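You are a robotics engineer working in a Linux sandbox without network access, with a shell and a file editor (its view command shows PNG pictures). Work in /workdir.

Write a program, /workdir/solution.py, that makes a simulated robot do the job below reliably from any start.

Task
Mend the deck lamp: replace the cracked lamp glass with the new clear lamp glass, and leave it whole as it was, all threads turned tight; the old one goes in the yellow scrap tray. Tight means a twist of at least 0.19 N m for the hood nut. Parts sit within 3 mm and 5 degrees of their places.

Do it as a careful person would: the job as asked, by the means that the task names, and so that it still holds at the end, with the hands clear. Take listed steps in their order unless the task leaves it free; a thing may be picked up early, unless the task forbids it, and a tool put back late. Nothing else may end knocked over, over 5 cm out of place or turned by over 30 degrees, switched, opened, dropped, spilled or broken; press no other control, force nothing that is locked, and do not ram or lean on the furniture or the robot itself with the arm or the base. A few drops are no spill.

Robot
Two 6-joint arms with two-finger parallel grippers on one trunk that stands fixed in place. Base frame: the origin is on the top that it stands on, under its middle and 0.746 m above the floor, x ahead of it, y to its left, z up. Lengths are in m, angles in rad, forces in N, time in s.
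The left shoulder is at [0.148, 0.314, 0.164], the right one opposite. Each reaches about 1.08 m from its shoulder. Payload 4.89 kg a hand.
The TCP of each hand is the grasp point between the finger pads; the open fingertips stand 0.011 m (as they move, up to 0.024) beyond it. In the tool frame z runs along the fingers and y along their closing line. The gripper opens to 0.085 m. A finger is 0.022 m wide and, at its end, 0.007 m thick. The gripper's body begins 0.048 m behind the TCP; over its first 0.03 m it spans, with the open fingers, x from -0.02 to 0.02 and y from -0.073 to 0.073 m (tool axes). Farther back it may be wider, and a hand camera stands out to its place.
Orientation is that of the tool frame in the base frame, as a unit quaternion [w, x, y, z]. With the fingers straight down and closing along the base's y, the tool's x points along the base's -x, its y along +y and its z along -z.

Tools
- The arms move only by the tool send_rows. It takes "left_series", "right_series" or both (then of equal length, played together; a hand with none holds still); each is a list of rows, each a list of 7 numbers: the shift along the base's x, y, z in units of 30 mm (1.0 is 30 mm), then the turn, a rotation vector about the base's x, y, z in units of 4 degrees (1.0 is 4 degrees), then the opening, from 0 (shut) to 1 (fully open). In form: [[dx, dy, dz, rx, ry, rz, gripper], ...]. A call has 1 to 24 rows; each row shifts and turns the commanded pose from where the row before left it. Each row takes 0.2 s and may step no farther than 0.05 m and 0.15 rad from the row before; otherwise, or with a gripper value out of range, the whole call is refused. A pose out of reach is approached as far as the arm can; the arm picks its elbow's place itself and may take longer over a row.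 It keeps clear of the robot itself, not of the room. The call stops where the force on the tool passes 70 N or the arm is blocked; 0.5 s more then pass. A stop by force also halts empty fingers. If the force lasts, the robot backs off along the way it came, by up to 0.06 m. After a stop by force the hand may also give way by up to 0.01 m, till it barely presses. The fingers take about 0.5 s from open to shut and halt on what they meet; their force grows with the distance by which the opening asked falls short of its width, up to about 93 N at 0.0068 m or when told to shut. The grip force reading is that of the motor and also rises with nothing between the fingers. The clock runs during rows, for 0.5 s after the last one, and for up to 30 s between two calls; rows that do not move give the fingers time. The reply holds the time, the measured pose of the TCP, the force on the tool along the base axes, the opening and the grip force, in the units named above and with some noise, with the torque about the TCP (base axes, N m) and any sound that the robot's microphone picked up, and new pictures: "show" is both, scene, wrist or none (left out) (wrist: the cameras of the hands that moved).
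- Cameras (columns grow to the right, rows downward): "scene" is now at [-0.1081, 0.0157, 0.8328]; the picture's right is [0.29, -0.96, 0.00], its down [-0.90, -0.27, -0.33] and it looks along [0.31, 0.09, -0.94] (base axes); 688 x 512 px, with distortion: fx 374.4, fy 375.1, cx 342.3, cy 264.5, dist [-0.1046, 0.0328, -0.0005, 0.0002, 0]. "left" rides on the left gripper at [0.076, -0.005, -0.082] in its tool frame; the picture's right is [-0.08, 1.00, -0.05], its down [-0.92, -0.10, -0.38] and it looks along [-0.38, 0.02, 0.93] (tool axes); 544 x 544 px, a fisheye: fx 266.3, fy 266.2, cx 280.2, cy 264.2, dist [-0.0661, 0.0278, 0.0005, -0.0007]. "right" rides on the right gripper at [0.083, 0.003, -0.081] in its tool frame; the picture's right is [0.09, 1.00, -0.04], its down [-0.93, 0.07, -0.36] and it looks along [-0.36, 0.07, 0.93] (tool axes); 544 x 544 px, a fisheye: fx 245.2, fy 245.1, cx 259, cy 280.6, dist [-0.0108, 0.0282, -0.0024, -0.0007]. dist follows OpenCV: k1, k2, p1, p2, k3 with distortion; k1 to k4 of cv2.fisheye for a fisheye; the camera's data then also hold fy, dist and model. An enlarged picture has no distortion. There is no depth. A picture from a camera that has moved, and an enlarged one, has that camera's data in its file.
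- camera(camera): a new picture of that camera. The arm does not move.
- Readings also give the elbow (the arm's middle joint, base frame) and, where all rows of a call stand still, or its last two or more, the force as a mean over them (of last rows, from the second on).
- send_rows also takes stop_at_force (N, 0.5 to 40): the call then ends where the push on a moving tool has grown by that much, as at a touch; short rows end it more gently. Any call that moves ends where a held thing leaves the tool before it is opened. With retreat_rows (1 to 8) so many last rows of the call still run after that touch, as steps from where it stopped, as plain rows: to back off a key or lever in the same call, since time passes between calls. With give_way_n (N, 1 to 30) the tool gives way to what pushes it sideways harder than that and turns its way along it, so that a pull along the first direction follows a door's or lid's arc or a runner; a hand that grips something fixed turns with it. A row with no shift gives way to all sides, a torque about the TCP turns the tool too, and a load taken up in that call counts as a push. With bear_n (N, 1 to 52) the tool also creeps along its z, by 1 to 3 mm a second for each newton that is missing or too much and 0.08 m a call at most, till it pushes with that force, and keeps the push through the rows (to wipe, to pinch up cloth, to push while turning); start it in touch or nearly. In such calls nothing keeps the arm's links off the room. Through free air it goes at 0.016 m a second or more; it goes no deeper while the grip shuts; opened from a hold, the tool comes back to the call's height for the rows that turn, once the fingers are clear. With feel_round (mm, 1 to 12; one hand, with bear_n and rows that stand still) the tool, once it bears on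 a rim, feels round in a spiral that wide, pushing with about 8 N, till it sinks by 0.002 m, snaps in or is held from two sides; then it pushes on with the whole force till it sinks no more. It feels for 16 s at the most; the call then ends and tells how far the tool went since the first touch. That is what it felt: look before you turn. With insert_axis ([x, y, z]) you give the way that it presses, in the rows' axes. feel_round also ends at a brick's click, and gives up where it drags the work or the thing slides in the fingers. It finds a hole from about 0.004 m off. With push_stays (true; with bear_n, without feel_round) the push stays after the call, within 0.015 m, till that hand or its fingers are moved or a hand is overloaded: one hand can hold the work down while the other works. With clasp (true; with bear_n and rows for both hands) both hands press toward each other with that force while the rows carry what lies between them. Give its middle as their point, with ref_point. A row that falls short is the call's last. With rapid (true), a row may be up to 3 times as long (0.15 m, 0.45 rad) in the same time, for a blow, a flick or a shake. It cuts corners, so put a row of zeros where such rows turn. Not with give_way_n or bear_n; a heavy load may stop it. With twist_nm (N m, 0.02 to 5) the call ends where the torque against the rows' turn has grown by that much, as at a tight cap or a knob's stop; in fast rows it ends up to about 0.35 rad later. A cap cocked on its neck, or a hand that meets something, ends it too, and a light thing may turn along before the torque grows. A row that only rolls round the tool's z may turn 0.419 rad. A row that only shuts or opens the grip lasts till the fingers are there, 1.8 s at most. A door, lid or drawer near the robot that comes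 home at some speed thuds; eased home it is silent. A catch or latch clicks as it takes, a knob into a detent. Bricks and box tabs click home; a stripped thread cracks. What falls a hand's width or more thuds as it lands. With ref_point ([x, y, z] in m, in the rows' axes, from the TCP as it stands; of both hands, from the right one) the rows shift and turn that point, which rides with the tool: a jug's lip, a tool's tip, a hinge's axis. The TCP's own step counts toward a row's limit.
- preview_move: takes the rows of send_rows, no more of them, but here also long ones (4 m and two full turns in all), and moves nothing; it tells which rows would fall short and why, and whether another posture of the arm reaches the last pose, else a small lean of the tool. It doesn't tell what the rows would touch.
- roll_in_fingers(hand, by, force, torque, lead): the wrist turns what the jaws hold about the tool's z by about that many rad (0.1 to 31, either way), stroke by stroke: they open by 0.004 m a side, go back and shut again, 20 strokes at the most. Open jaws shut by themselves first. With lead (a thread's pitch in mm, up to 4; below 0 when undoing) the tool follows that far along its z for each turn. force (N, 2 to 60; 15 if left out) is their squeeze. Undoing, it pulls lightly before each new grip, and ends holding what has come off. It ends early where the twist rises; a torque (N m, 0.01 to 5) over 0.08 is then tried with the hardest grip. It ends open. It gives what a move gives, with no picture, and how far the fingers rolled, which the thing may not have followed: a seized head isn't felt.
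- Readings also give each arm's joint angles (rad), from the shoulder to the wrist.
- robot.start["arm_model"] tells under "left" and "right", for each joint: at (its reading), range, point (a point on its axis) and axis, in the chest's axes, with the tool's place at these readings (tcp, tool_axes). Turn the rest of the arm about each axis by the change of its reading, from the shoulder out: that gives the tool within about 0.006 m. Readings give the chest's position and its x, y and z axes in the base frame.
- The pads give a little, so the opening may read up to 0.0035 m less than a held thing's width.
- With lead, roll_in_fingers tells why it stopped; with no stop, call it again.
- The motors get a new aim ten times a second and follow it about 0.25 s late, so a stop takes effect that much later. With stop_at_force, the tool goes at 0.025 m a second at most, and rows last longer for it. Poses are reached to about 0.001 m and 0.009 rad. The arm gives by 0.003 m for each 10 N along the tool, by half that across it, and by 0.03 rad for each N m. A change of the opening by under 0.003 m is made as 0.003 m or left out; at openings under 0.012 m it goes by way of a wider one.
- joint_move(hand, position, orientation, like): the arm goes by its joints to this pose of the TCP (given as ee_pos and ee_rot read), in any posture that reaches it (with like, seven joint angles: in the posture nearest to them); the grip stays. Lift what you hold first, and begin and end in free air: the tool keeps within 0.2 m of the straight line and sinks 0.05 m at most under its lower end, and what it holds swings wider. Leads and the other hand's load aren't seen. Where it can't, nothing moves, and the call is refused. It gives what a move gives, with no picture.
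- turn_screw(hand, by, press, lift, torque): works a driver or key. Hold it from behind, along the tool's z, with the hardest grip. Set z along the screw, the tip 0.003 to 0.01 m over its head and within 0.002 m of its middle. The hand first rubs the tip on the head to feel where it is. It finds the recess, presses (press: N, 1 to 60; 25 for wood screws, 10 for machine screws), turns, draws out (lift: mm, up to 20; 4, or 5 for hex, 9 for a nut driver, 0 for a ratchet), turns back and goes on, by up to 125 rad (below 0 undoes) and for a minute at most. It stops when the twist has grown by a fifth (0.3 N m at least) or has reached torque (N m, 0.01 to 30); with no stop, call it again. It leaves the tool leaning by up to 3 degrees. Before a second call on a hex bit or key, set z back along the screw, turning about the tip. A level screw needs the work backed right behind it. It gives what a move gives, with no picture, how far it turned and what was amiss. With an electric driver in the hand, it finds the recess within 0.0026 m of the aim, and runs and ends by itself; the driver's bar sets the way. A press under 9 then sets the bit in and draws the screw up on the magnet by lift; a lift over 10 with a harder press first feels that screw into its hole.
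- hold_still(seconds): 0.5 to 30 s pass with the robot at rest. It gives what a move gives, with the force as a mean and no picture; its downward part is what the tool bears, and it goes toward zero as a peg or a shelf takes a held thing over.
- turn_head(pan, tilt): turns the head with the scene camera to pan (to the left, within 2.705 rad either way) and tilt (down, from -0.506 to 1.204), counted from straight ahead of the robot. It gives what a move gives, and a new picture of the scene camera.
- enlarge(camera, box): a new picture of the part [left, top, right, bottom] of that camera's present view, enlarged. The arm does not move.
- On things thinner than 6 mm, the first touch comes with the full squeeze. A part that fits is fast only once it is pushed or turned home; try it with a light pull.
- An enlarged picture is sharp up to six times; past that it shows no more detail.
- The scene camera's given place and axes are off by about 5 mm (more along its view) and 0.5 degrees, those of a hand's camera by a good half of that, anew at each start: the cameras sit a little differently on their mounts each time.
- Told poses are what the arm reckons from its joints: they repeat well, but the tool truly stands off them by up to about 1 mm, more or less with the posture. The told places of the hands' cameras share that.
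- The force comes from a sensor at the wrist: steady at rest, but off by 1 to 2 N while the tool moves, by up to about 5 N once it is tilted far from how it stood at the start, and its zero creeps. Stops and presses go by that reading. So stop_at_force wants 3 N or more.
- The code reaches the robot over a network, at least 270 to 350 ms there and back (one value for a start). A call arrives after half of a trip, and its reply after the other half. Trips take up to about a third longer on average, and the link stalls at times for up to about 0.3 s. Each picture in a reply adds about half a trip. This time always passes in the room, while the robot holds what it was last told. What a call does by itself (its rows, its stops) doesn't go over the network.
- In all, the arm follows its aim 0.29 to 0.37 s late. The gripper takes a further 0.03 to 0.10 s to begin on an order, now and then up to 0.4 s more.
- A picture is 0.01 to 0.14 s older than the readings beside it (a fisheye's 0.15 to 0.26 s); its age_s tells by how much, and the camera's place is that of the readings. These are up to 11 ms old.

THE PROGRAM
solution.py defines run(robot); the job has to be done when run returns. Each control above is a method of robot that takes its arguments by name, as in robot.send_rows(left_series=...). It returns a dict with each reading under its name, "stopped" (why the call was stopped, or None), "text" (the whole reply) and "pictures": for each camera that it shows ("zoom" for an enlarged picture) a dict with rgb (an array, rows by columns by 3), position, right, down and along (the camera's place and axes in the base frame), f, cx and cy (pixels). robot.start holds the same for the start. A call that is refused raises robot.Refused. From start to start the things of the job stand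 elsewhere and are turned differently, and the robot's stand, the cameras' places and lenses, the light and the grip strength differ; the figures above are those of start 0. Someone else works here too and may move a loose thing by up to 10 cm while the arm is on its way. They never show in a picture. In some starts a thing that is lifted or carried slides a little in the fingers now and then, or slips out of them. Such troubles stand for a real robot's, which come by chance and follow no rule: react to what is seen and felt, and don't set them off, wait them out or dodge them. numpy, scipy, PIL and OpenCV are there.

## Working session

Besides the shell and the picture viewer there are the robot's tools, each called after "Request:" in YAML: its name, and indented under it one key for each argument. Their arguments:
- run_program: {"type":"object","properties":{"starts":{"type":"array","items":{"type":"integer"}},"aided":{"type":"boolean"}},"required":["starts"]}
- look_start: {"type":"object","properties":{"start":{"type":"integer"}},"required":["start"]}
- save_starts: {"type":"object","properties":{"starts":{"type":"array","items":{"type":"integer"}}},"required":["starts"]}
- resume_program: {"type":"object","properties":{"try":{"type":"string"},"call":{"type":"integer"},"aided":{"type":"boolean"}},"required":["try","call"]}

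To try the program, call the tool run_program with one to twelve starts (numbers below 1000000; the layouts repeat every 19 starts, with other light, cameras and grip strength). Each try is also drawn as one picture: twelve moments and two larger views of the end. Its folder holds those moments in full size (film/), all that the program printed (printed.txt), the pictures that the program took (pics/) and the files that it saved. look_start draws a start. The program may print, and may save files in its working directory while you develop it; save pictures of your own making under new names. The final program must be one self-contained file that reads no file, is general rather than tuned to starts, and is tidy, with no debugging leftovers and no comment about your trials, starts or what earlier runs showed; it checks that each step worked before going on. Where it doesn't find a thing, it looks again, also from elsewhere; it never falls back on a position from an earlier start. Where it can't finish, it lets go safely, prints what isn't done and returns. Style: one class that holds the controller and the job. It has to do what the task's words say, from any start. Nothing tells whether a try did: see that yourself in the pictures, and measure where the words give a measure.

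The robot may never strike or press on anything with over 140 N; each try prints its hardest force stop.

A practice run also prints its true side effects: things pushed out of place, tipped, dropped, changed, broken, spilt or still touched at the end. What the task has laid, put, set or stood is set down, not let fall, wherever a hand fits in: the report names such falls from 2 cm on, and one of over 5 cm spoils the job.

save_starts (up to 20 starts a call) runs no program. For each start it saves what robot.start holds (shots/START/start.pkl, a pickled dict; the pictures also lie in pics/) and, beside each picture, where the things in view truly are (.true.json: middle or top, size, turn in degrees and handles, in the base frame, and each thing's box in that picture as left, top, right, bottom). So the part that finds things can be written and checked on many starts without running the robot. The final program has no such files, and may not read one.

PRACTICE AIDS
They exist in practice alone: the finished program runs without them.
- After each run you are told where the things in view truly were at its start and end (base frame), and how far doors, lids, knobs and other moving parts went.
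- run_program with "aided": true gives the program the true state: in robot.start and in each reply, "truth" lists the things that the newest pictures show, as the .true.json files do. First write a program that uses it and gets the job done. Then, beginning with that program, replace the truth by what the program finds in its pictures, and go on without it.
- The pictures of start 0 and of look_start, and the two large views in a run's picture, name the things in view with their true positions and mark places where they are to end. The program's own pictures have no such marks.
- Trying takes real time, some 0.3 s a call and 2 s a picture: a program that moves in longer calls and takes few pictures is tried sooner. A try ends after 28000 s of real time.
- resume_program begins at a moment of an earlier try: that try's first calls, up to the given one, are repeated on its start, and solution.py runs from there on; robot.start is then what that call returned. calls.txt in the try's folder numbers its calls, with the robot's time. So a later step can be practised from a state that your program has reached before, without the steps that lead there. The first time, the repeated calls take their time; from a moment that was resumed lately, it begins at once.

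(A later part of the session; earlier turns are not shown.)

```bash
cd /workdir/dev; cat src/20_eye.py src/30_hand.py
```

```text
    # ---------------------------------------------------------------- seeing

    def corrected(self, picture, camera):
        """The picture with what is known of the error in its camera's mounting taken out."""
        axes = np.array([picture[key] for key in AXES])
        return dict(picture, position=picture["position"] + self.mount[camera][:3] @ axes,
                    **dict(zip(AXES, spin(self.mount[camera][3:]) @ axes)))

    def picture(self, camera):
        return self.corrected(self.call("camera", camera=camera)["pictures"][camera], camera)

    def lens(self, camera):
        """The data of a camera where it is now."""
        lens = self.corrected(self.lenses[camera], camera)
        if camera == "right":
            (p, R), (first_p, first_R) = self.pose(), self.first_pose
            lens["position"] = p + R @ first_R.T @ (lens["position"] - first_p)
            lens.update({key: R @ first_R.T @ lens[key] for key in AXES})
        return lens

    def find(self, shape, guess, span, camera="right", least=.42, count=3000, hidden=()):
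        """Enlarges the view around a guess; returns the shape's pose there, or None."""
        lens, span = self.lens(camera), np.pad(span, (0, 7 - len(span)))
        corners = guess + span * [(x, y, z, 0, 0, 0, 1) for x in (-1, 1) for y in (-1, 1) for z in (-1, 1)]
        whole = np.array(lens["rgb"].shape[1::-1])
        pixels = np.clip(project(lens, outline(shape, corners, lens["position"])[0]).reshape(-1, 2), 0, whole)
        half = np.clip(np.ptp(pixels, axis=0).max() / 2 + 3, whole[1] / 12, whole[1] / 3)
        middle = np.clip((pixels.min(0) + pixels.max(0)) / 2, half, whole - half)
        box = [int(v) for v in (*(middle - half), *(middle + half))]
        picture = self.corrected(self.call("enlarge", camera=camera, box=box)["pictures"]["zoom"], camera)
        for name in hidden:
            covered = project(picture, outline(self.shape(name), self.place(name)[None], picture["position"])[0][0])
            cv2.fillConvexPoly(edges(picture), cv2.convexHull(covered.astype(np.int32)), 0)
        pose, fit = match(picture, shape, guess, span, self.random, count)
        return pose if fit >= least else None

    def lamp_shape(self):
        return WHOLE_LAMP if self.fitted >= set(NUTS) else HOODED_LAMP if "hood" in self.fitted else OPEN_LAMP

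    def spot_lamp(self):
        """Finds the lamp among the red things that the scene camera shows; returns its rough pose."""
        for pan in (None, 0.0, .6, -.6):
            if pan is not None:
                self.lenses["scene"] = self.call("turn_head", pan=pan, tilt=1.2)["pictures"]["scene"]
            red = ndimage.binary_closing(coloured(self.picture("scene"), self.table + .05, 4, 20, .5), iterations=2)
            for patch in blobs(red)[:3]:
                guess = np.array([*patch.mean(0)[:2], self.table, 0, 0, 0, .94])
                pose = self.find(self.lamp_shape(), guess, [.025, .025, 0, np.pi / 2, 0, 0, .12], "scene", .35, 30000)
                if pose is not None:
                    return pose
        raise RuntimeError("the lamp is not to be seen")

    def spot_leaflet(self, picture):
        """Fences off the leaflet and all that lies behind it."""
        pose, fit = match(picture, LEAFLET, [.45, 0, self.table, 0, 0, 0, 1.05], [.2, .4, 0, .6, 0, 0, .13], self.random, 60000)
        if fit < .4:
            self.leaflet = np.array([[0, 0, 1, .3], [-1, 0, 0, -self.lamp()[0] - .16], [0, -1, 0, .25]])
            return
        normals = unit(np.array([(0, 1, 0), (0, -1, 0), (-253, 0, 140), (1, 0, 0), (0, 0, 1.0)]))
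        offsets = dot(normals, np.array([(0, 200, 0), (0, -200, 0), (-92, 0, 0), (92, 0, 0), (0, 0, 253)]))
        normals = normals @ frame(pose).T
        self.leaflet = np.column_stack([normals, normals @ pose[:3] + offsets * pose[6] / 1000 + .005])
        self.walls[0, 3] = -pose[0] - .11

    def spot_tray(self, picture):
        """Takes the tray's outline from a picture; returns whether it shows the tray."""
        yellow = ndimage.binary_opening(coloured(picture, self.table + .025, 44, 14, .42), iterations=3)
        for patch in blobs(yellow):
            hull = cv2.convexHull(patch[:, :2].astype(np.float32))
            sides = cv2.minAreaRect(hull * 1000)[1]
            if min(sides) > 80 and max(sides) < 240:
                self.tray = hull
                return True
        return False

    def scan(self, name, around, reach, camera="scene"):
        """Looks for a part that stands on the table within reach of a point; returns whether it is there."""
        guess = np.array([*around[:2], self.table + self.measure(name, "foot"), around[3], 0, 0, self.size])
        twins = [other for other in (*self.fitted, *self.loose) if other != name and self.shape(other) is self.shape(name)]
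        turn = np.pi / 2 if name == "hood" else 0
        rough = self.find(self.shape(name), guess, [reach, reach, 0, turn], camera, .2, 30000, twins)
        pose = None if rough is None else self.find(self.shape(name), rough, [.01, .01, 0, turn / 10], camera)
        if pose is not None:
            self.loose[name] = pose
        return pose is not None

    def search(self, name, around):
        """Looks for a part with the arms out of the way, then with the hand's camera from several sides."""
        self.fitted.discard(name)
        self.loose.pop(name, None)
        self.rest("right")
        if self.scan(name, around, .13):
            return
        self.let_lamp_go()
        for dx, dy in ((0, .15), (.15, .3), (.15, 0), (0, -.15), (.2, -.3), (0, 0)):
            if self.scan(name, around + [dx, dy, 0, 0, 0, 0, 0], .15):
                return
        for dx, dy, yaw in ((0, .1, 90), (-.05, 0, 170), (.1, 0, 20), (0, .25, 90)):
            view = np.array([around[0] + dx, around[1] + dy, .25]), down(yaw * DEG)
            if self.room("right", [view])[0] > .015:
                self.travel("right", *view)
                if self.scan(name, [*self.lens("right")["position"], around[3]], .15, "right"):
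                    return
        raise RuntimeError(f"the {name} is not to be seen")

    def sight_lamp(self, ends=()):
        """Takes the lamp's place, and that of these bare posts, from the hand's camera; returns whether it is there."""
        pose = self.find(self.lamp_shape(), self.lamp(), [.012, .012, 0, .15], least=.3)
        if pose is None:
            return False
        self.set_lamp(pose)
        for end in ends:
            tip = self.find(POST, np.array([*self.posts[end], *pose[3:]]), [.004, .004], least=.5)
            if tip is not None:
                self.posts[end] = tip[:3]
        return True

    def sight_lamp_again(self):
        """Finds a lamp that is no longer where it was."""
        self.rest("right")
        self.let_lamp_go()
        self.set_lamp(np.array([*self.spot_lamp()[:6], self.size]))

    def sight_held(self):
        """Sees how the held part sits in the fingers; returns whether it is still there."""
        name, offset, axes = self.held
        p, R = self.pose()
        guess = np.array([*(p + R @ offset), *Rotation.from_matrix(R @ axes).as_euler("ZXY"), self.size])
        for wide in (1, 3.5):
            span = np.array([.003, .003, .004, .03 * (name == "hood"), .03, .06]) * wide
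            pose = self.find(self.shape(name), guess, span, count=int(3000 * wide ** 2))
            if pose is not None:
                self.held = name, R.T @ (pose[:3] - p), R.T @ frame(pose)
                return True
        return False

    # ---------------------------------------------------------------- calibration

    def view_nuts(self):
        """Looks at the nuts from several sides: (end, camera's place, camera's axes, nut in the camera's frame at size 1)."""
        sights, span = [], [.02, .02, .02]
        for along, rise, yaw, ends in ((0, .075, 90, [0]), (0, .035, 48, [0]), (0, .035, 132, [0]), (0, .03, 90, [0]),
                                       (.5, .075, 90, [0, 1]), (.5, .075, 170, [0, 1])):
            views = [(self.posts[0] + share * (self.posts[1] - self.posts[0]) + rise * UP, down(self.lamp()[3] + yaw * DEG))
                     for share in along - np.array([0, .15, .3, .45])]
            clear = self.room("right", views, skip=("posts", *self.fitted)) > .022
            if not clear.any() or not self.travel("right", *views[clear.argmax()], needed=False):
                continue
            for end in ends:
                pose = self.find(NUT, self.seat(NUTS[end]), span, least=.5, count=6000)
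                if pose is None:
                    continue
                lens = self.lens("right")
                axes = np.array([lens[key] for key in AXES])
                if not sights:
                    error, span = pose[:3] - self.seat(NUTS[end])[:3], [.012, .012, .008]
                    self.posts, self.table = self.posts + error, self.table + error[2]
                sights.append((end, lens["position"], axes, axes @ (pose[:3] - lens["position"]) / self.size))
            if not sights:
                break
        return sights

    def calibrate(self):
        """Finds the hand camera's true mounting, the lamp's size and the posts' places; returns whether all agrees."""
        sights = self.view_nuts()
        if len(sights) < 5 or len({sight[0] for sight in sights}) < 2:
            return False
        ends, eyes, axes, seen = (np.array(column) for column in zip(*sights))

        def errors(x):
            tops = np.column_stack([x[6:10].reshape(2, 2), [x[10], x[10]]])
            miss = np.einsum("nij,nj->ni", axes, tops[ends] - eyes) - x[:3] - x[11] * seen @ spin(x[3:6])
            miss -= .7 * unit(seen) * dot(miss, unit(seen))[:, None]
            apart = np.linalg.norm(tops[1] - tops[0]) - 2 * POST_Y * x[11] / 1000
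            return np.r_[miss.ravel(), apart, x[:3] @ axes[0] @ UP, .02 * x[3:6]] * 1000

        fit = least_squares(errors, np.r_[np.zeros(6), self.posts[:, :2].ravel(), self.posts[0, 2], self.size],
                            loss="soft_l1", f_scale=.2)
        if np.abs(fit.fun).max() > 1.5:
            return False
        self.size, top = fit.x[11], fit.x[10]
        self.table = top - self.measure("nut", "seat")
        self.posts = np.column_stack([fit.x[6:10].reshape(2, 2), np.full(2, self.table + POST_Z * self.size / 1000)])
        self.open(.014)
        self.travel("right", self.seat(NUTS[0])[:3] + (tips(.014) + .012) * UP, down(self.lamp()[3] + np.pi / 2))
        touched = self.shift("right", -.024 * UP, step=.0012, stop_at_force=3)
        error = (self.pose()[0][2] - tips(.014) + .0005 - top) * UP
        self.shift("right", .02 * UP)
        if touched:
            self.mount["right"] += fit.x[:6] + np.r_[axes[0] @ error, 0, 0, 0]
            self.posts, self.table = self.posts + error, self.table + error[2]
        return bool(touched)

    # ---------------------------------------------------------------- the left hand

    def holds(self):
        """Poses in which the left fingertips bear on the tank and leave room for the right hand, the best first."""
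        lamp, s = self.lamp(), self.size
        work = [(tip + rise * UP, down(lamp[3] + yaw * DEG)) for tip in self.posts for yaw in range(42, 139, 24) for rise in (.01, .05)]
        work = self.posture("right", np.array([p for p, _ in work]), np.array([R for _, R in work]))
        centres, radii, _ = self.balls("right", work, .034, [])
        other = np.column_stack([centres.reshape(-1, 3), np.tile(radii, len(centres))])
        angles = self.random.uniform([120, 30, 0], [200, 72, 360], (700, 3))
        for scatter in (5, 2, 0):
            azimuth, tilt, roll = angles.T[..., None] * DEG
            z = -np.sin(tilt) * level(azimuth[:, 0]) - np.cos(tilt) * UP
            x = unit(UP - z * z[:, 2:])
            R = np.stack([x, np.cross(z, x), z], -1) @ spin(roll * UP)
            p = lamp[:3] + (.047 * s + .012) * UP + .058 * s * level(azimuth[:, 0]) - z * (tips(0) - .009)
            good = (tilt[:, 0] < 1.25) & np.all([self.links("left", self.posture("left", p + dz * UP, R))[2] for dz in (-.012, 0, .012)], 0)
            if not good.any():
                return []
            angles, p, R = angles[good], p[good], R[good]
            gaps, tank = self.gaps("left", self.posture("left", p, R), 0, other=other), 6 + len(self.walls)
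            gaps[:, -4:, tank] = 1
            gaps[:, -4:, tank + 1:] += .02
            gaps[:, :, [tank - 2, tank]] += .02
            order = np.argsort(-gaps.min((1, 2)))
            best = angles[order[:10]]
            angles = np.vstack([best, np.repeat(best, 15, 0) + self.random.normal(size=(15 * len(best), 3)) * scatter * [1, 1, 3]])
        return [(p[i], R[i]) for i in order[:40:10] if gaps[i].min() > .008]

    def hold_lamp(self):
        """Presses the lamp on the table with the left fingertips, unless they are doing so."""
        if self.unloaded is not None and self.press():
            return
        for p, R in self.holds():
            self.let_lamp_go(rest=False)
            self.open(0, "left")
            if not self.travel("left", p + .012 * UP, R, needed=False):
                continue
            self.shift("left", [0, 0, 0], rest=2)
            self.unloaded = self.force("left")
            touched = self.shift("left", -.022 * UP, step=.002, stop_at_force=4)
            if touched and self.press():
                return
        raise RuntimeError("the left hand cannot hold the lamp")

    def press(self):
        """Sets the left hand's push, straight down; returns whether it bears on something."""
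        for _ in range(6):
            missing = HOLD_FORCE * UP - (self.force("left") - self.unloaded)
            if np.linalg.norm(missing) < 3.5:
                break
            self.shift("left", -.00028 * missing, rest=3)
        return (self.force("left") - self.unloaded)[2] > .6 * HOLD_FORCE

    def let_lamp_go(self, rest=True):
        if self.unloaded is not None:
            self.unloaded = None
            self.shift("left", .022 * UP, step=.004)
            self.anchor("left")
            if rest:
                self.rest("left")

    # ---------------------------------------------------------------- taking and putting

    def grip_point(self, name, pose):
        return pose[:3] + (self.measure(name, "depth") + tips(self.measure(name, "width"))) * UP

    def hover_point(self, name, pose):
        return pose[:3] + (self.measure(name, "top") + .042) * UP

    def grip_axes(self, name, pose, on_lamp):
        """The turn of the hand that leaves most room for taking or putting a part at this pose."""
        if name == "hood":
            yaws = pose[3] + np.radians([180, 165, 150, 135, 120, 90, 45, 0])
        elif on_lamp:
            yaws = self.lamp()[3] + np.radians([90, 100, 80, 110, 70])
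        else:
            yaws = np.radians([90, 105, 75, 120, 60, 135, 45, 150, 30, 165, 15, 180, 0])
        poses = [(point(name, pose), down(yaw)) for yaw in yaws for point in (self.grip_point, self.hover_point)]
< truncated lines 274-279 >
...Finds a part from above and lowers the open fingers around it; returns its pose."""
        self.open(self.measure(name, "width") + .014)
        for _ in range(6):
            guess, on_lamp = self.place(name), name in self.fitted
            self.travel("right", self.hover_point(name, guess), self.grip_axes(name, guess, on_lamp))
            pose = self.find(self.shape(name), guess, [.012, .012, .009, .15 * (name == "hood")])
            if pose is None:
                self.sight_lamp_again() if on_lamp else self.search(name, guess)
                continue
            self.note(name, pose)
            R = self.grip_axes(name, pose, on_lamp)
            self.travel("right", self.hover_point(name, pose) - .008 * UP, R)
            if not self.line("right", self.grip_point(name, pose), R, step=.005, stop_at_force=5):
                seen = self.find(self.shape(name), pose, [.003, .003, .002, .03 * (name == "hood")])
                if seen is not None:
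                    return seen
            self.line("right", self.hover_point(name, pose))
        raise RuntimeError(f"the fingers do not get around the {name}")

    def note(self, name, pose):
        """Keeps where a part was seen; a part on the lamp tells where the lamp is."""
        if name not in self.fitted:
            self.loose[name] = pose
        elif name in NUTS:
            self.posts[NUTS.index(name), :2] = pose[:2]

    def close(self, name, squeeze):
        self.squeeze["right"] = squeeze
        return self.row(width=self.measure(name, "width"))

    def lift(self, name, pose):
        """Grips the part between the fingers and lifts it; returns whether it came along."""
        on_lamp = name in self.fitted
        self.send("right", [self.close(name, .005)])
        p, R = self.pose()
        if name != "hood":
            pose = np.array([*pose[:3], np.arctan2(R[1, 0], R[0, 0]), *pose[4:]])
        rise = self.seat(name)[2] + self.measure(name, "free") - pose[2] if on_lamp else .008
        if not self.holding() or self.shift("right", rise * UP, step=.003, stop_at_force=4 if name in NUTS else 14):
            self.line("right", p, step=.003, stop_at_force=10)
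            self.open(self.measure(name, "width") + .01)
            return False
        self.fitted.discard(name)
        self.loose.pop(name, None)
        self.held = name, R.T @ (pose[:3] - p), R.T @ frame(pose)
        self.load["right"] = [(*(self.held[1] + self.held[2] @ [0, y, z]), r) for y, z, r in self.measure(name, "balls")]
        self.shift("right", (.045 if on_lamp and "glass" in name else .012) * UP, step=.012)
        return True

    def tool_pose(self, goal, yaw):
        """The pose of the tool at which the held part stands upright at the goal, with this yaw."""
        _, offset, axes = self.held
        R = spin(yaw * UP) @ axes.T
        return goal[:3] - R @ offset, R

    def carry(self, goal, yaw, rise):
        """Brings the held part above a goal; returns whether it is still in the fingers."""
        p, R = self.tool_pose(goal, yaw)
        return self.holding() and self.travel("right", p + rise * UP, R) and self.sight_held()

    def lower(self, goal, yaw, rise):
        """Lowers the held part till it bears, slowly from this height on; returns how far above the goal it ends."""
        p, R = self.tool_pose(goal, yaw)
        self.line("right", np.array([*p[:2], self.pose()[0][2]]), R)
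        if not self.line("right", p + rise * UP, R, step=.005, stop_at_force=4):
            self.shift("right", -(rise + .004) * UP, step=.0015, stop_at_force=4)
        return self.pose()[0][2] - p[2]

    def release(self, leave=True):
        """Opens the fingers; returns where the part is by the hand's reckoning."""
        name, offset, axes = self.held
        p, R = self.pose()
        pose = np.array([*(p + R @ offset), Rotation.from_matrix(R @ axes).as_euler("ZXY")[0], 0, 0, self.size])
        self.held = None
        self.open(self.measure(name, "width") + .01)
        if leave:
            self.line("right", np.array([*p[:2], self.hover_point(name, pose)[2]]), step=.012)
        return pose

    def free_spot(self, name):
        """A pose for a part on the bare table, near the lamp but in nobody's way."""
        space = ndimage.distance_transform_edt(self.bare)[::4, ::4].ravel() * CELL
        points = GRID[::4, ::4].reshape(-1, 3) + self.table * UP
        pillars = np.array([q for key, group in self.things().items() for q in np.array(group) + [0, 0, .03 * ("glass" in key), 0]])
        space = np.min([space, (cdist(points[:, :2], pillars[:, :2]) - pillars[:, 2]).min(1),
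                        (points @ self.leaflet[:, :3].T - self.leaflet[:, 3]).max(1)], 0)
        points = points[(space > (.09 if name == "hood" else .05)) & (points[:, 0] > .1) & (points[:, 1] < self.posts[1, 1])]
        points = points[np.argsort(np.linalg.norm(points - self.posts[0], axis=1))] + self.measure(name, "foot") * UP
        for some in np.array_split(points, len(points) // 40 + 1):
            goal = self.reachable(name, some, [150, 120] if name == "hood" else [90], .025)
            if goal is not None:
                return goal
        raise RuntimeError(f"there is no room to lay down the {name}")

    def tray_spot(self, name):
        """A pose for a part near the middle of the tray."""
        points = GRID[np.linalg.norm(GRID[..., :2] - self.tray.mean((0, 1)), axis=-1) < .08]
        depth = np.array([self.in_tray(point) for point in points])
        cost = .1 * np.linalg.norm(points[:, :2] - self.things()["tray"][0][:2], axis=1) - depth
        points = points[np.argsort(cost)][:np.count_nonzero(depth > .04)] + (self.table + .004 + self.measure(name, "foot")) * UP
        goal = self.reachable(name, points[::3], [90, 120, 60], .018, ("tray",))
        if goal is None:
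            raise RuntimeError("the tray is out of reach")
        return goal

    def in_tray(self, point):
        """How far inside the tray's rim a point is."""
        return cv2.pointPolygonTest(self.tray * 1000, (float(point[0] * 1000), float(point[1] * 1000)), True) / 1000

    def reachable(self, name, points, yaws, margin, skip=()):
        """The first pose of the held part at these points for which the arm has room, or None."""
        turn = Rotation.from_matrix(down(0) @ self.held[2]).as_euler("ZXY")[0]
        choices = [(point, yaw * DEG) for point in points for yaw in yaws]
        if choices:
            poses = [(self.grip_point(name, point) + dz * UP, down(yaw)) for point, yaw in choices for dz in (-.006, .05)]
            good = self.room("right", poses, width=self.measure(name, "width") + .014, load=[], skip=skip).reshape(-1, 2).min(1) > margin
            if good.any():
                point, yaw = choices[good.argmax()]
                return np.array([*point, yaw + turn, 0, 0, self.size])
        return None

    def lay_down(self, name):
        """Sets the held part on the table, or the cracked glass in the tray; returns whether it got there."""
        scrap = name == "cracked glass"
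        for _ in range(4):
            goal = self.tray_spot(name) if scrap else self.free_spot(name)
            if not self.carry(goal, goal[3], .055 if scrap else .025):
                return False
            if not scrap or self.over_tray(goal):
                if abs(self.lower(goal, goal[3], .006)) < .0035:
                    self.loose[name] = self.release()
                    return True
                self.shift("right", .05 * UP)
            if not self.rest("right"):
                return False
            self.map_table()
        raise RuntimeError(f"the {name} cannot be set down")

    def over_tray(self, goal):
        """Whether the hand's camera shows the tray around a goal."""
        known = self.tray
        there = self.spot_tray(self.picture("right")) and self.in_tray(goal) > .03
        self.tray = known
        return there

    def put_on(self, name):
        """Puts the held part on the lamp; returns whether it got there."""
        ends = [NUTS.index(name)] if name in NUTS else [0, 1] if name == "hood" else []
        slack = .0095 * self.size if name in NUTS else .0015
        for attempt in range(7):
            R = self.grip_axes(name, self.seat(name), True)
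            turn = 0 if name == "hood" else Rotation.from_matrix(R @ self.held[2]).as_euler("ZXY")[0] - self.lamp()[3]
            rise = .042 if name in NUTS else .06
            if not self.carry(self.seat(name), self.lamp()[3] + turn, rise):
                return False
            if not self.sight_lamp(ends):
                self.sight_lamp_again()
                continue
            goal = self.seat(name)
            goal[:3] += .0008 * (attempt > 1) * level(attempt * 2.5)
            left = self.lower(goal, goal[3] + turn, self.measure(name, "free"))
            if left < slack and self.holding():
                self.release(leave=name not in NUTS)
                self.fitted.add(name)
                return True
            self.shift("right", (rise - left) * UP, step=.006)
        raise RuntimeError(f"the {name} does not go on the lamp")

    def bring(self, name, put, prepare=None):
        """Takes a part and puts it somewhere; looks for it again if it is lost on the way."""
        for _ in range(5):
            if not self.lift(name, prepare(name) if prepare and name in self.fitted else self.surround(name)):
                continue
            if put(name):
                return
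            self.search(name, self.release())
        raise RuntimeError(f"the {name} could not be moved")

    # ---------------------------------------------------------------- the nuts

    def swing(self, name):
        """The yaws between which the hand can turn on a nut, the lower one first."""
        yaws = self.lamp()[3] + np.radians(np.arange(42, 139, 6))
        poses = [(self.grip_point(name, self.seat(name)), down(yaw)) for yaw in yaws]
        runs = ndimage.label(self.room("right", poses, width=.036, load=[], skip=("posts", *self.fitted)) > .014)[0]
        if not runs.any():
            return yaws[[8, 8]]
        return yaws[runs == np.bincount(runs)[1:].argmax() + 1][[0, -1]]

    def sight_nut(self, name, pose):
        """The pose of a nut on its post, between the open fingers."""
        seen = self.find(NUT, pose, [.004, .004, .003])
        if seen is None:
            self.shift("right", .03 * UP, step=.005, stop_at_force=6)
            seen = self.surround(name)
        self.note(name, seen)
        return seen

    def wind_back(self, name, pose, yaw):
        """Rows that open the fingers and take them to this yaw, centred on the nut."""
        here, axes = self.aim["right"]
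        turn = Rotation.from_matrix(down(yaw) @ axes.T).as_rotvec()
        roll = axes[:, 2] * (turn @ axes[:, 2])
        count = int(np.linalg.norm(roll) / .41) + 1
        self.squeeze["right"] = 0.0
        rows = [self.row(width=self.measure(name, "width") + .008)] + [self.row(turn=roll / count)] * count
        rest = Rotation.from_matrix(down(yaw) @ (spin(roll) @ axes).T).as_rotvec()
        return rows + [self.row(shift=self.grip_point(name, pose) - here, turn=rest)]

    def stroke(self, name, pose, yaws, squeeze=.003, speed=.41, push=0.0, twist=None):
        """Turns a nut from one yaw to the other; returns whether the twist ended the stroke."""
        angle = yaws[1] - yaws[0]
        count = int(abs(angle) / speed) + 1
        rows = self.wind_back(name, pose, yaws[0]) + [self.close(name, squeeze)]
        if twist is None:
            return self.send("right", rows + [self.row(turn=angle / count * UP)] * count)
        self.send("right", rows)
        lead = PITCH * angle / (2 * np.pi) - push
        return self.send("right", [self.row(shift=lead / count * UP, turn=angle / count * UP)] * count, twist_nm=twist)

    def unscrew(self, name):
        """Turns a nut till it rises no more; returns its pose, with the fingers around it."""
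        pose = self.surround(name)
        self.hold_lamp()
        yaws, squeeze = self.swing(name), .008
        expected = 3 * PITCH * (yaws[1] - yaws[0]) / (2 * np.pi)
        for _ in range(25):
            before = pose[2]
            for _ in range(3):
                self.stroke(name, pose, yaws, squeeze)
                pose, squeeze = pose + [0, 0, expected / 3, 0, 0, 0, 0], .003
            self.open(self.measure(name, "width") + .008)
            pose = self.sight_nut(name, pose)
            if pose[2] - before < .45 * expected:
                if pose[2] - self.seat(name)[2] > .003:
                    self.send("right", self.wind_back(name, pose, yaws.mean()))
                    return pose
                squeeze = .012
        raise RuntimeError(f"the {name} does not come off")

    def screw_down(self, name):
        """Runs a nut down its thread till it meets the hood."""
        pose = self.seat(name)
        pose[2] += self.pose()[0][2] - self.grip_point(name, pose)[2]
        pose, yaws = self.sight_nut(name, pose), self.swing(name)[::-1]
        lead, first = PITCH * (yaws[0] - yaws[1]) / (2 * np.pi), pose[2]
        for _ in range(30):
            left = pose[2] - self.seat(name)[2]
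            quick = min(int((left - .0004) / lead), 4)
            if first - pose[2] < .0004:
                self.stroke(name, pose, yaws, speed=.14, push=.0005, twist=.2)
            elif quick < 1:
                if self.stroke(name, pose, yaws, speed=.075, twist=.15):
                    return pose
            else:
                for _ in range(quick):
                    self.stroke(name, pose, yaws)
                    pose = pose - [0, 0, lead, 0, 0, 0, 0]
            self.open(self.measure(name, "width") + .008)
            pose = self.sight_nut(name, pose)
        raise RuntimeError(f"the {name} does not run down its thread")

    def twist(self):
        return np.mean([self.call("hold_still", seconds=.5)["right_wrist_torque"][2] for _ in range(3)])

    def tighten(self, name, pose):
        """Turns a seated nut in small steps till the wrist reads the twist that is wanted."""
        self.open(self.measure(name, "width") + .008)
        self.hold_lamp()
        for squeeze in (.003, .0045, .006, .008):
            pose = self.sight_nut(name, pose)
            self.send("right", self.wind_back(name, pose, self.swing(name)[1]))
            zero, best = self.twist(), 0.0
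            self.send("right", [self.close(name, squeeze)])
            for _ in range(8):
                self.shift("right", [0, 0, 0], -3 * DEG * UP)
                best = max(best, self.twist() - zero)
                if best > TIGHT:
                    break
            self.open(self.measure(name, "width") + .008)
            if best > TIGHT:
                self.line("right", self.hover_point(name, pose), step=.012)
                return
        raise RuntimeError(f"the {name} does not get tight")
```

```bash
cd /workdir/dev; cat src/40_job.py
```

```text
    # ---------------------------------------------------------------- the job

    @staticmethod
    def perch(heading):
        """The left arm stretched upward at this heading."""
        return np.array([heading, np.interp(heading, [-1, 0, 1.2, 2.3], [.12, .2, .2, 0]), *REST["left"][2:]])

    def raise_arms(self):
        for hand, goal in (("left", self.perch(self.stance("left")[0])), ("right", REST["right"])):
            chain = np.array([self.stance(hand)] * 3 + [goal])
            chain[1, 2] = max(chain[1, 2], .48)
            chain[2, 1:3] = goal[1:3]
            if self.send(hand, self.rows_along(hand, chain)):
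                raise RuntimeError(f"the {hand} arm is blocked")
            self.anchor(hand)

    def sweep_room(self, heading=REST["left"][0], skip=()):
        """The least clearance from what the raised left arm draws nearer to in turning to this heading."""
        gaps = self.gaps("left", np.linspace(self.stance("left"), self.perch(heading), 80), skip=skip).min(1)
        return gaps.min(0)[gaps.min(0) < gaps[0] - .0005].min(initial=1)

    def swing_left(self, margin):
        """Turns the raised left arm to its rest, or else from the lamp the other way; returns whether it is at rest."""
        others = np.arange(2.3, self.stance("left")[0], -.05) if "clear glass" in self.loose else []
        for heading in (REST["left"][0], *others):
            if self.sweep_room(heading) > margin:
                self.send("left", self.rows_along("left", [self.posture("left", *self.aim["left"]), self.perch(heading)]))
                self.anchor("left")
                break
        return np.abs(self.stance("left") - REST["left"]).max() < .03

    def scan_for_glass(self):
        return any(self.scan("clear glass", self.lamp() + [dx, dy, 0, 0, 0, 0, 0], .13) for dx, dy in ((0, .15), (.1, .25)))

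    def survey_lamp(self):
        self.open(.05)
        for _ in range(3):
            rough = self.spot_lamp()
            self.size = rough[6]
            self.set_lamp(rough)
            scene = self.picture("scene")
            self.spot_leaflet(scene)
            self.spot_tray(scene)
            self.scan_for_glass()
            self.swing_left(.014)
            done = self.calibrate()
            self.open(.05)
            self.rest("right")
            if done:
                seen = self.find(WHOLE_LAMP, self.lamp(), [.025, .025], "scene", .3)
                if seen is not None:
                    self.mount["scene"][:3] += np.array([scene[key] for key in AXES]) @ (self.lamp() - seen)[:3]
                return
        raise RuntimeError("the nuts are not to be seen clearly")

    def make_way(self):
        """Swings the left arm round, after moving what its shoulder would meet."""
        for _ in range(4):
            self.rest("right")
            self.scan_for_glass()
            if self.swing_left(.003):
                return
            self.map_table()
            if self.sweep_room(skip=["clear glass"]) > .003:
                self.bring("clear glass", self.lay_down)
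            else:
                self.shift_lamp()
        raise RuntimeError("the left arm has no room to swing round")

    def shift_lamp(self):
        """Sets the lamp down a little farther from the left shoulder."""
        posts, choices = self.posts, []
        others = np.array([q for key, group in self.things().items() if key in ("mast", "tray", "clear glass") for q in group])
        for far in (.008, .014, .02, .026):
            for angle in np.radians(range(-120, 1, 15)):
                self.posts = posts + far * level(angle)
                beside = (np.linalg.norm(others[:, :2] - self.lamp()[:2], axis=1) - others[:, 2]).min() - .081 * self.size
                worth = min(self.sweep_room(skip=["clear glass"]), .012) + min(beside, .006)
                choices.append((worth + .004 * np.ptp(self.swing(NUTS[0])) - .15 * far, far, angle))
        self.posts = posts
        _, far, angle = max(choices)
        pose = self.surround("hood")
        self.send("right", [self.close("hood", .007)])
        self.shift("right", .007 * UP, step=.002)
        self.shift("right", far * level(angle), step=.005, stop_at_force=8)
        self.shift("right", -.011 * UP, step=.0015, stop_at_force=8)
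        moved_by = (self.pose()[0] - pose[:3]) * [1, 1, 0]
        self.open(self.measure("hood", "width") + .014)
        self.line("right", self.hover_point("hood", pose) + moved_by, step=.012)
        self.posts = posts + moved_by
        if not self.sight_lamp():
            raise RuntimeError("the lamp is not where it was set down")

    def map_table(self):
        for pan in (None, 0.0, -.5, .5):
            if pan is not None:
                self.lenses["scene"] = self.call("turn_head", pan=pan, tilt=1.2)["pictures"]["scene"]
            scene = self.picture("scene")
            self.bare = ndimage.binary_closing(coloured(scene, self.table, 110, 45, .1))
            if self.spot_tray(scene):
                return scene
        raise RuntimeError("the tray is not to be seen")

    def survey_table(self):
        self.rest("right")
        self.spot_leaflet(self.map_table())
        self.search("clear glass", self.lamp() + [0, .15, 0, 0, 0, 0, 0])

    def remove(self, name):
        self.bring(name, self.lay_down, self.unscrew if name in NUTS else None)

    def check_scrap(self):
        for _ in range(3):
            self.rest("right")
            self.let_lamp_go()
            self.map_table()
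            self.search("cracked glass", self.loose["cracked glass"])
            if self.in_tray(self.loose["cracked glass"]) > .025:
                return
            self.remove("cracked glass")
        raise RuntimeError("the cracked glass does not stay in the tray")

    def fit(self, name):
        """Puts the glass or the hood on the lamp and sees that it sits right."""
        for _ in range(3):
            self.bring(name, self.put_on)
            pose = self.find(self.shape(name), self.seat(name), [.006, .006, .008, .05 * (name == "hood"), .06, .06], count=10000)
            if pose is None:
                self.search(name, self.seat(name))
            elif (np.abs(pose - self.seat(name)) < [.0025, .0025, .002, .06, .04, .04, 1]).all():
                return
        raise RuntimeError(f"the {name} does not sit right")

    def fasten(self, name):
        self.bring(name, self.put_on)
        self.tighten(name, self.screw_down(name))

    def withdraw(self):
        self.rest("right")
        self.let_lamp_go()

    def steps(self):
        return [("raise the arms", self.raise_arms),
                ("find the lamp", self.survey_lamp),
                ("swing the left arm aside", self.make_way),
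                ("find the tray and the clear glass", self.survey_table),
                ("hold the lamp", self.hold_lamp),
                *((f"take off the {name}", partial(self.remove, name)) for name in (*NUTS, "hood", "cracked glass")),
                ("see the cracked glass in the tray", self.check_scrap),
                *((f"put on the {name}", partial(self.fit, name)) for name in ("clear glass", "hood")),
                ("hold the lamp again", self.hold_lamp),
                *((f"screw on the {name}", partial(self.fasten, name)) for name in NUTS),
                ("take the hands away", self.withdraw)]

    def let_go(self):
        """Sets down what the right hand holds and lifts both hands clear."""
        def empty_hand():
            if self.held and not self.lay_down(self.held[0]):
                self.release()

        def lift_hand():
            if self.held:
                self.shift("right", (self.table - self.pose()[0][2]) * UP, step=.004, stop_at_force=4)
            self.open(self.width["right"] + .008)
            self.shift("right", .06 * UP, step=.005, stop_at_force=8)

        for action in (empty_hand, lift_hand, partial(self.let_lamp_go, rest=False)):
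            with suppress(RuntimeError, self.robot.Refused):
                action()

    def run(self):
        steps = self.steps()
        for i, (_, step) in enumerate(steps):
            try:
                step()
            except (RuntimeError, self.robot.Refused) as trouble:
                self.let_go()
                print(f"Stopped: {trouble}. Not done: {'; '.join(title for title, _ in steps[i:])}.")
                return
        print("The lamp is mended and the cracked glass is in the tray.")


def run(robot):
    LampJob(robot).run()
```

```bash
cd /workdir/dev; grep -n "def grip_axes" -A 20 src/30_hand.py; cat mk.py; cat devlayer.py; cat ol.py; cat h1.py; cat e3.py; cat ed.py
```

```text
72:    def grip_axes(self, name, pose, on_lamp):
73-        """The turn of the hand that leaves most room for taking or putting a part at this pose."""
74-        if name == "hood":
75-            yaws = pose[3] + np.radians([180, 165, 150, 135, 120, 90, 45, 0])
76-        elif on_lamp:
77-            yaws = self.lamp()[3] + np.radians([90, 100, 80, 110, 70])
78-        else:
79-            yaws = np.radians([90, 105, 75, 120, 60, 135, 45, 150, 30, 165, 15, 180, 0])
80-        poses = [(point(name, pose), down(yaw)) for yaw in yaws for point in (self.grip_point, self.hover_point)]
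81-        skip = (name, "posts", *self.fitted) if on_lamp else (name,)
82-        room = self.room("right", poses, width=self.measure(name, "width") + .014, load=[], skip=skip).reshape(-1, 2).min(1)
83-        return down(yaws[np.minimum(room, .022).argmax()])
84-
85-    def surround(self, name):
86-        """Finds a part from above and lowers the open fingers around it; returns its pose."""
87-        self.open(self.measure(name, "width") + .014)
88-        for _ in range(6):
89-            guess, on_lamp = self.place(name), name in self.fitted
90-            self.travel("right", self.hover_point(name, guess), self.grip_axes(name, guess, on_lamp))
91-            pose = self.find(self.shape(name), guess, [.012, .012, .009, .15 * (name == "hood")])
92-            if pose is None:
import sys,glob,argparse,py_compile
a=argparse.ArgumentParser(); a.add_argument('--final',action='store_true'); a.add_argument('--state'); a.add_argument('--first',type=int,default=0); a.add_argument('--last',type=int,default=99); a.add_argument('--extra'); a=a.parse_args()
s=''.join(open(f).read() for f in sorted(glob.glob('/workdir/dev/src/*.py')))
if not a.final:
    s+=open('/workdir/dev/devlayer.py').read()+f"FIRST,LASTSTEP={a.first},{a.last}\nSTATE={open(glob.glob(a.state)[0]).read() if a.state else ''!r}\n"
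    if a.extra: s+=open(a.extra).read()
open('/workdir/solution.py','w').write(s); compile(s,'solution.py','exec'); print(s.count('\n'),'lines')


# ======================= development layer
import builtins, pickle, base64, zlib, traceback, sys, os
np.set_printoptions(precision=4, suppress=True, linewidth=200)
_LOG=open('log.txt','w')
def log(*a): builtins.print(*a,file=_LOG,flush=True)
def mm(v,d=1): return '['+' '.join(f'{x*1000:.{d}f}' for x in np.ravel(v))+']'
def ps(q): return mm(q[:3])+' a['+' '.join(f'{x/DEG:.1f}' for x in q[3:6])+f'] s{q[6]:.3f}'
_match=match; LAST={}
def match(picture,shape,guess,span,random,count=3000):
    q,f=_match(picture,shape,guess,span,random,count); LAST.update(pic=picture,q=q,f=f); return q,f
_ls=least_squares
def least_squares(*a,**k):
    r=_ls(*a,**k); log('  CAL',mm(r.x[:3]),np.degrees(r.x[3:6]).round(2),'s',r.x[11].round(4),'res',r.fun.round(2)); return r
SHAPES={id(v):k for k,v in list(globals().items()) if k.isupper() and isinstance(v,list)}
TRUE={'NUT':('hood nut',0),'GLASS':('glass',0),'HOOD':('lamp hood',.0506),'WHOLE_LAMP':('deck lamp',.157),'HOODED_LAMP':('deck lamp',.157),'OPEN_LAMP':('deck lamp',.157)}
class Dev(LampJob):
    n=0; truth=[]
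    def call(self,name,**k):
        r=super().call(name,**k); self.n+=1
        if 'truth' in r and name in('camera','enlarge'): self.truth=r['truth']
        if name in('send_rows','hold_still'):
            h='left' if 'left_series' in k else 'right'; p,R=self.pose(h); f=sys._getframe(); st=[]
            while f and f.f_code.co_name!='run': st.append(f.f_code.co_name); f=f.f_back
            st=[x for x in st if x not in('call','send','bring','remove','fit','fasten')][::-1]
            lean=np.degrees(R[:2,2]).round(1)
            log(f"{self.n} [{r['time']:.0f}] {'.'.join(st[-4:])} {h[0]} p{mm(p)} y{np.degrees(np.arctan2(-R[1,0],-R[0,0])):.1f} {lean if h=='right' else ''} F{self.force(h).round(1)} T{r[h+'_wrist_torque'][2]} w{r[h+'_gripper_width']*1000:.1f} g{r[h+'_grasp_force']:.0f} {(r['stopped'] or '')[:70]}")
            for t in r['text'].split('\n'):
                if not t.startswith(('time','left_','right_','chest','head pan','left joints allow','right joints allow','stopped')): log('   >>',t[:200])
        return r
    def find(self,shape,guess,span,camera='right',*a,**k):
        r=super().find(shape,guess,span,camera,*a,**k); q,f,p=LAST['q'],LAST['f'],LAST['pic']; nm=SHAPES.get(id(shape),'?'); e=''
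        if nm in TRUE:
            c=[t for t in self.truth if TRUE[nm][0] in t['name'] and 'centre' in t]
            if c:
                t=min(c,key=lambda t:np.linalg.norm(t['centre'][:2]-q[:2])); e=f"err{mm(q[:3]-[*t['centre'][:2],t['foot_top_z'][1]-TRUE[nm][1]*self.size])} y{t['yaw']:.0f} t{t['tilt']}"
        log(f"{self.n}   FIND {nm} {camera[0]} {'ok' if r is not None else 'NONE'} {f:.2f} {ps(q)} d{mm((q-guess)[:3])} {e}")
        im=p['rgb'][...,::-1].copy()
        for u,v in project(p,outline(shape,q[None],p['position'])[0][0]): cv2.circle(im,(int(u*16),int(v*16)),24,(255,255,0),-1,cv2.LINE_AA,4)
        cv2.putText(im,f'{self.n} {nm} {f:.2f}',(5,22),0,.8,(255,0,255),2); cv2.imwrite(f'f{self.n:04d}.jpg',im,[1,80])
        return r
    def route(self,hand,goal,margin=.018):
        r=super().route(hand,goal,margin)
        if r is None:
            D=self.gaps(hand,np.array([self.stance(hand),goal])); log('  NOROUTE',hand,margin,goal,[(d.min().round(4),tuple(map(int,np.unravel_index(d.argmin(),d.shape)))) for d in D],{k:len(v) for k,v in self.things().items()})
        return r
    def spot_leaflet(self,p):
        super().spot_leaflet(p); log('  LEAF',ps(LAST['q']),LAST['f'])
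    def spot_tray(self,p):
        r=super().spot_tray(p); log('  TRAY',r,r and cv2.minAreaRect(self.tray*1000)); return r
    def dump(self,tag):
        d={k:v for k,v in self.__dict__.items() if k not in('robot','now','truth')}
        d['lenses']={c:{k:(np.zeros(v.shape,np.uint8) if k=='rgb' else v) for k,v in l.items() if k!='edges'} for c,l in self.lenses.items()}
        open(f'state_{self.n:04d}_{tag}.b64','w').write(base64.b64encode(zlib.compress(pickle.dumps(d))).decode())
    def screw_down(self,name): self.dump('screw'); return super().screw_down(name)
    def tighten(self,*a): self.dump('tighten'); return super().tighten(*a)
    def put_on(self,name): self.dump('puton'); return super().put_on(name)
    def let_go(self): log(traceback.format_exc()); self.dump('fail'); super().let_go()
    def steps(self):
        def wrap(i,t,s):
            def run(): log(f'=== {i} {t}'); self.dump(f's{i}'); s()
            return t,run
        S=[wrap(i,*s) for i,s in enumerate(super().steps())]
        return ([wrap(-1,'extra',lambda:extra(self))] if 'extra' in globals() else [])+S[FIRST:LASTSTEP]+([wrap(99,'post',lambda:post(self))] if 'post' in globals() else [])
def run(robot):
    if STATE: robot.start.setdefault('pictures',{})
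    j=Dev(robot)
    if STATE: j.__dict__.update(pickle.loads(zlib.decompress(base64.b64decode(STATE))))
    j.run()
"""offline helper: load a state dump + poses"""
import pickle,base64,zlib,glob,numpy as np,sys
src=''.join(open(f).read() for f in sorted(glob.glob('/workdir/dev/src/*.py')))
exec(src)
np.set_printoptions(precision=4, suppress=True, linewidth=170)
class FR: pass
def job(state=None,start=0):
    r=FR(); r.start=pickle.load(open(f'/workdir/shots/{start}/start.pkl','rb')); j=LampJob(r); j.now=dict(j.now)
    if state: j.__dict__.update(pickle.loads(zlib.decompress(base64.b64decode(open(glob.glob(state)[0]).read()))))
    return j
def setpose(j,hand,p,R):
    x,y,z,w=Rotation.from_matrix(R).as_quat(); j.now[hand+'_ee_pos']=np.array(p); j.now[hand+'_ee_rot']=[w,x,y,z]
from ol import *
import json
LAY={}
for s in list(range(9))+list(range(10,19)):
    T=sum([json.load(open(f)) if isinstance(json.load(open(f)),list) else json.load(open(f))['things'] for f in glob.glob(f'/workdir/shots/{s}/pics/*.true.json')],[])
    LAY[s]={t['name']:t for t in T}
def setup(s):
    j=job(None,s); L=LAY[s]; h=L['lamp hood']; j.table=L['cracked lamp glass']['foot_top_z'][0]; a,b=L['cracked lamp glass']['foot_top_z']; j.size=(b-a)/.086; j.table=b-.136*j.size
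    j.set_lamp(np.array([*h['centre'][:2],j.table,(h['yaw']+90)*DEG,0,0,j.size]))
    if 'clear lamp glass' in L: j.loose['clear glass']=np.array([*L['clear lamp glass']['centre'][:2],j.table+.086*j.size,0,0,0,j.size])
    j.spot_leaflet(dict(j.lenses['scene'])); j.spot_tray(dict(j.lenses['scene']))
    for h in SIDE: setpose(j,h,*j.links(h,REST[h])[:2])
    return j
NAMES=['base']*3+['sh']*3+['upper']*10+['elbow']*3+['fore']*10+['w1']*4+['w2']*2+['w3']*5+['hand']*30
if __name__=='__main__':
  for s in LAY:
    j=setup(s); H=j.holds(); lamp=j.lamp()
    if not H: print(s,'none'); continue
    b,rb,_=j.balls('left',j.posture('left',*H[0]),0)
    work=[(tip + rise * UP, down(lamp[3] + yaw * DEG)) for tip in j.posts for yaw in range(42, 139, 24) for rise in (.01, .05)]
    a,ra,_=j.balls('right',j.posture('right',np.array([p for p,_ in work]),np.array([R for _,R in work])),.034)
    D=(np.linalg.norm(a[:,:,None]-b,axis=-1)-ra[:,None]-rb).min(0); o={}
    for i in range(len(ra)):
        for m in range(len(rb)): k=NAMES[i]+'-L'+NAMES[m]; o[k]=min(o.get(k,1),D[i,m])
    print(s,lamp[:2],j.posture('left',*H[0]).round(2),[(k,int(v*1000)) for k,v in sorted(o.items(),key=lambda x:x[1])[:4]])
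def post(self):
    def probe(tag,p,R):
        ok=self.travel('right',p,R,needed=False)
        g=self.gaps('right',self.stance('right')[None])[0]
        log('PROBE',tag,ok,'own',mm(g[:,0].min()),g[:,0].argmin(),'other',mm(g[:,1].min()),g[:,1].argmin(),'mast',mm(g[:,2].min()),g[:,2].argmin())
    self.open(.042)
    for n in NUTS[::-1]:
        for y in self.swing(n): probe(f'{n} {y/DEG:.0f}',self.grip_point(n,self.seat(n))+.008*UP,down(y))
    self.open(.072)
    self.held=('cracked glass',np.zeros(3),down(0).T); goal=self.tray_spot('cracked glass'); self.held=None
    probe(f'tray {mm(goal[:2])} {self.in_tray(goal):.3f}',self.grip_point('glass',goal)-.005*UP,down(goal[3]))
    g=self.loose['clear glass']; probe('glass',self.hover_point('glass',g)-.01*UP,self.grip_axes('clear glass',g,False))
    self.withdraw()
import glob
def rep(a,b,n=1):
    hits=[f for f in sorted(glob.glob('/workdir/dev/src/*.py'))+['/workdir/dev/devlayer.py'] if a in open(f).read()]
    total=sum(open(f).read().count(a) for f in hits)
    assert total==n,(total,a)
    for f in hits:
        s=open(f).read(); open(f,'w').write(s.replace(a,b))
def meth(name,new):
    """replace a whole method"""
    import re
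    for f in sorted(glob.glob('/workdir/dev/src/*.py')):
        s=open(f).read(); m=re.search(r'^    def '+name+r'\(.*?(?=^    def |^    @|^    # ---|^def |\Z)',s,re.S|re.M)
        if m:
            old=m[0]; tail=old[len(old.rstrip('\n')):]
            open(f,'w').write(s[:m.start()]+(new.strip('\n')+tail if new else '')+s[m.end():]); return
    raise KeyError(name)
```

```bash
cd /workdir; ls runs | tail -12; grep -v "hardest press\|stops so far" runs/027_start7/log.txt | cut -c1-420 | sed -n 60,130p
```

```text
025_start23
025_start4
025_start42
026_start7
027_start0
027_start12
027_start14
027_start16
027_start17
027_start19
027_start7
027_start8
48 [96] hold_lamp.press.shift l p[78.8 72.4 64.1] y-93.9  F[-1.5  1.2 -0.4] T-0.05 w0.0 g56 
49 [98] hold_lamp.let_lamp_go.shift l p[78.3 72.6 85.8] y-93.9  F[-1.   0.2 -0.9] T0.02 w0.0 g57 
50 [99] hold_lamp.open l p[78.3 72.4 86.0] y-93.9  F[-1.   0.3 -1. ] T0.0 w0.0 g56 
51 [100] hold_lamp.travel l p[83.0 70.0 69.7] y-91.0  F[-1.2  0.7 -0.2] T0.0 w0.0 g57 
52 [102] hold_lamp.shift l p[82.9 70.1 69.8] y-91.0  F[-1.2  0.7  0.1] T0.01 w0.0 g56 
53 [104] hold_lamp.shift l p[83.0 70.1 57.4] y-91.0  F[-1.2  0.3  0.3] T-0.03 w0.0 g56 stopped in row 10 (left hand): the force on the tool changed by as muc
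54 [106] hold_lamp.press.shift l p[82.8 70.3 56.9] y-91.3  F[-1.6  0.1 17.5] T-0.04 w0.0 g56 
55 [108] hold_lamp.press.shift l p[82.7 70.4 57.1] y-91.4  F[-4.2  1.  22. ] T-0.05 w0.0 g56 
=== 99 post
56 [109] <lambda>.post.open r p[359.0 -285.5 541.8] y0.2 [-0.3 -0.3] F[-0.2  0.3 -0.2] T-0.01 w42.4 g0 
57 [113] <lambda>.post.probe.travel r p[141.6 94.3 154.3] y37.9 [ 0.1 -0.6] F[-0.4  0.2 -0.1] T-0.02 w42.4 g0 
PROBE left nut 38 True own [133.4] 42 other [27.2] 53 mast [73.2] 41
58 [117] <lambda>.post.probe.travel r p[142.1 94.5 154.3] y134.1 [ 0.5 -0.1] F[ 0.3  0.5 -0.4] T0.0 w42.4 g0 
PROBE left nut 134 True own [89.1] 41 other [34.8] 53 mast [79.8] 53
59 [122] <lambda>.post.probe.travel r p[134.2 -13.5 154.0] y37.8 [-0.3 -0.5] F[-0.2  0.2  0. ] T0.01 w42.4 g0 
PROBE right nut 38 True own [130.2] 42 other [79.8] 47 mast [48.0] 53
60 [125] <lambda>.post.probe.travel r p[134.2 -13.6 153.9] y134.1 [ 0.2 -0.1] F[0.1 0.1 0.5] T0.0 w42.4 g0 
PROBE right nut 134 True own [92.0] 41 other [97.9] 54 mast [50.4] 53
61 [127] <lambda>.post.open r p[134.2 -13.6 153.9] y134.0 [ 0.2 -0.1] F[-0.1  0.1  0.3] T0.0 w72.3 g0 
Traceback (most recent call last):
  File "solution.py", line 1252, in run
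    step()
    ~~~~^^
  File "solution.py", line 1323, in run
    def run(): log(f'=== {i} {t}'); self.dump(f's{i}'); s()
                                                        ~^^
  File "solution.py", line 1326, in <lambda>
    return ([wrap(-1,'extra',lambda:extra(self))] if 'extra' in globals() else [])+S[FIRST:LASTSTEP]+([wrap(99,'post',lambda:post(self))] if 'post' in globals() else [])
                                                                                                                             ~~~~^^^^^^
  File "solution.py", line 1343, in post
    self.held=('cracked glass',np.zeros(3),down(0).T); goal=self.tray_spot('cracked glass'); self.held=None
                                                            ~~~~~~~~~~~~~~^^^^^^^^^^^^^^^^^
  File "solution.py", line 895, in tray_spot
    raise RuntimeError("the tray is out of reach")
RuntimeError: the tray is out of reach

62 [129] let_go.let_go.lift_hand.shift r p[134.5 -13.6 140.6] y133.9 [0.4 0.1] F[ 0.3 -0.2  1.5] T-0.03 w72.3 g1 stopped in row 5 (right hand): the force on the tool changed by as muc
63 [130] let_go.let_go.lift_hand.open r p[134.5 -13.6 140.6] y133.9 [0.3 0. ] F[ 0.1 -0.   0.3] T-0.01 w80.3 g0 
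64 [134] let_go.let_go.lift_hand.shift r p[134.7 -12.8 200.6] y133.9 [0.4 0.1] F[-0.1 -0.2 -0.3] T-0.02 w80.3 g0 
65 [136] let_go.let_go.let_lamp_go.shift l p[82.6 70.3 79.4] y-91.3  F[-1.6  0.1 -1.2] T0.05 w0.0 g56 
```

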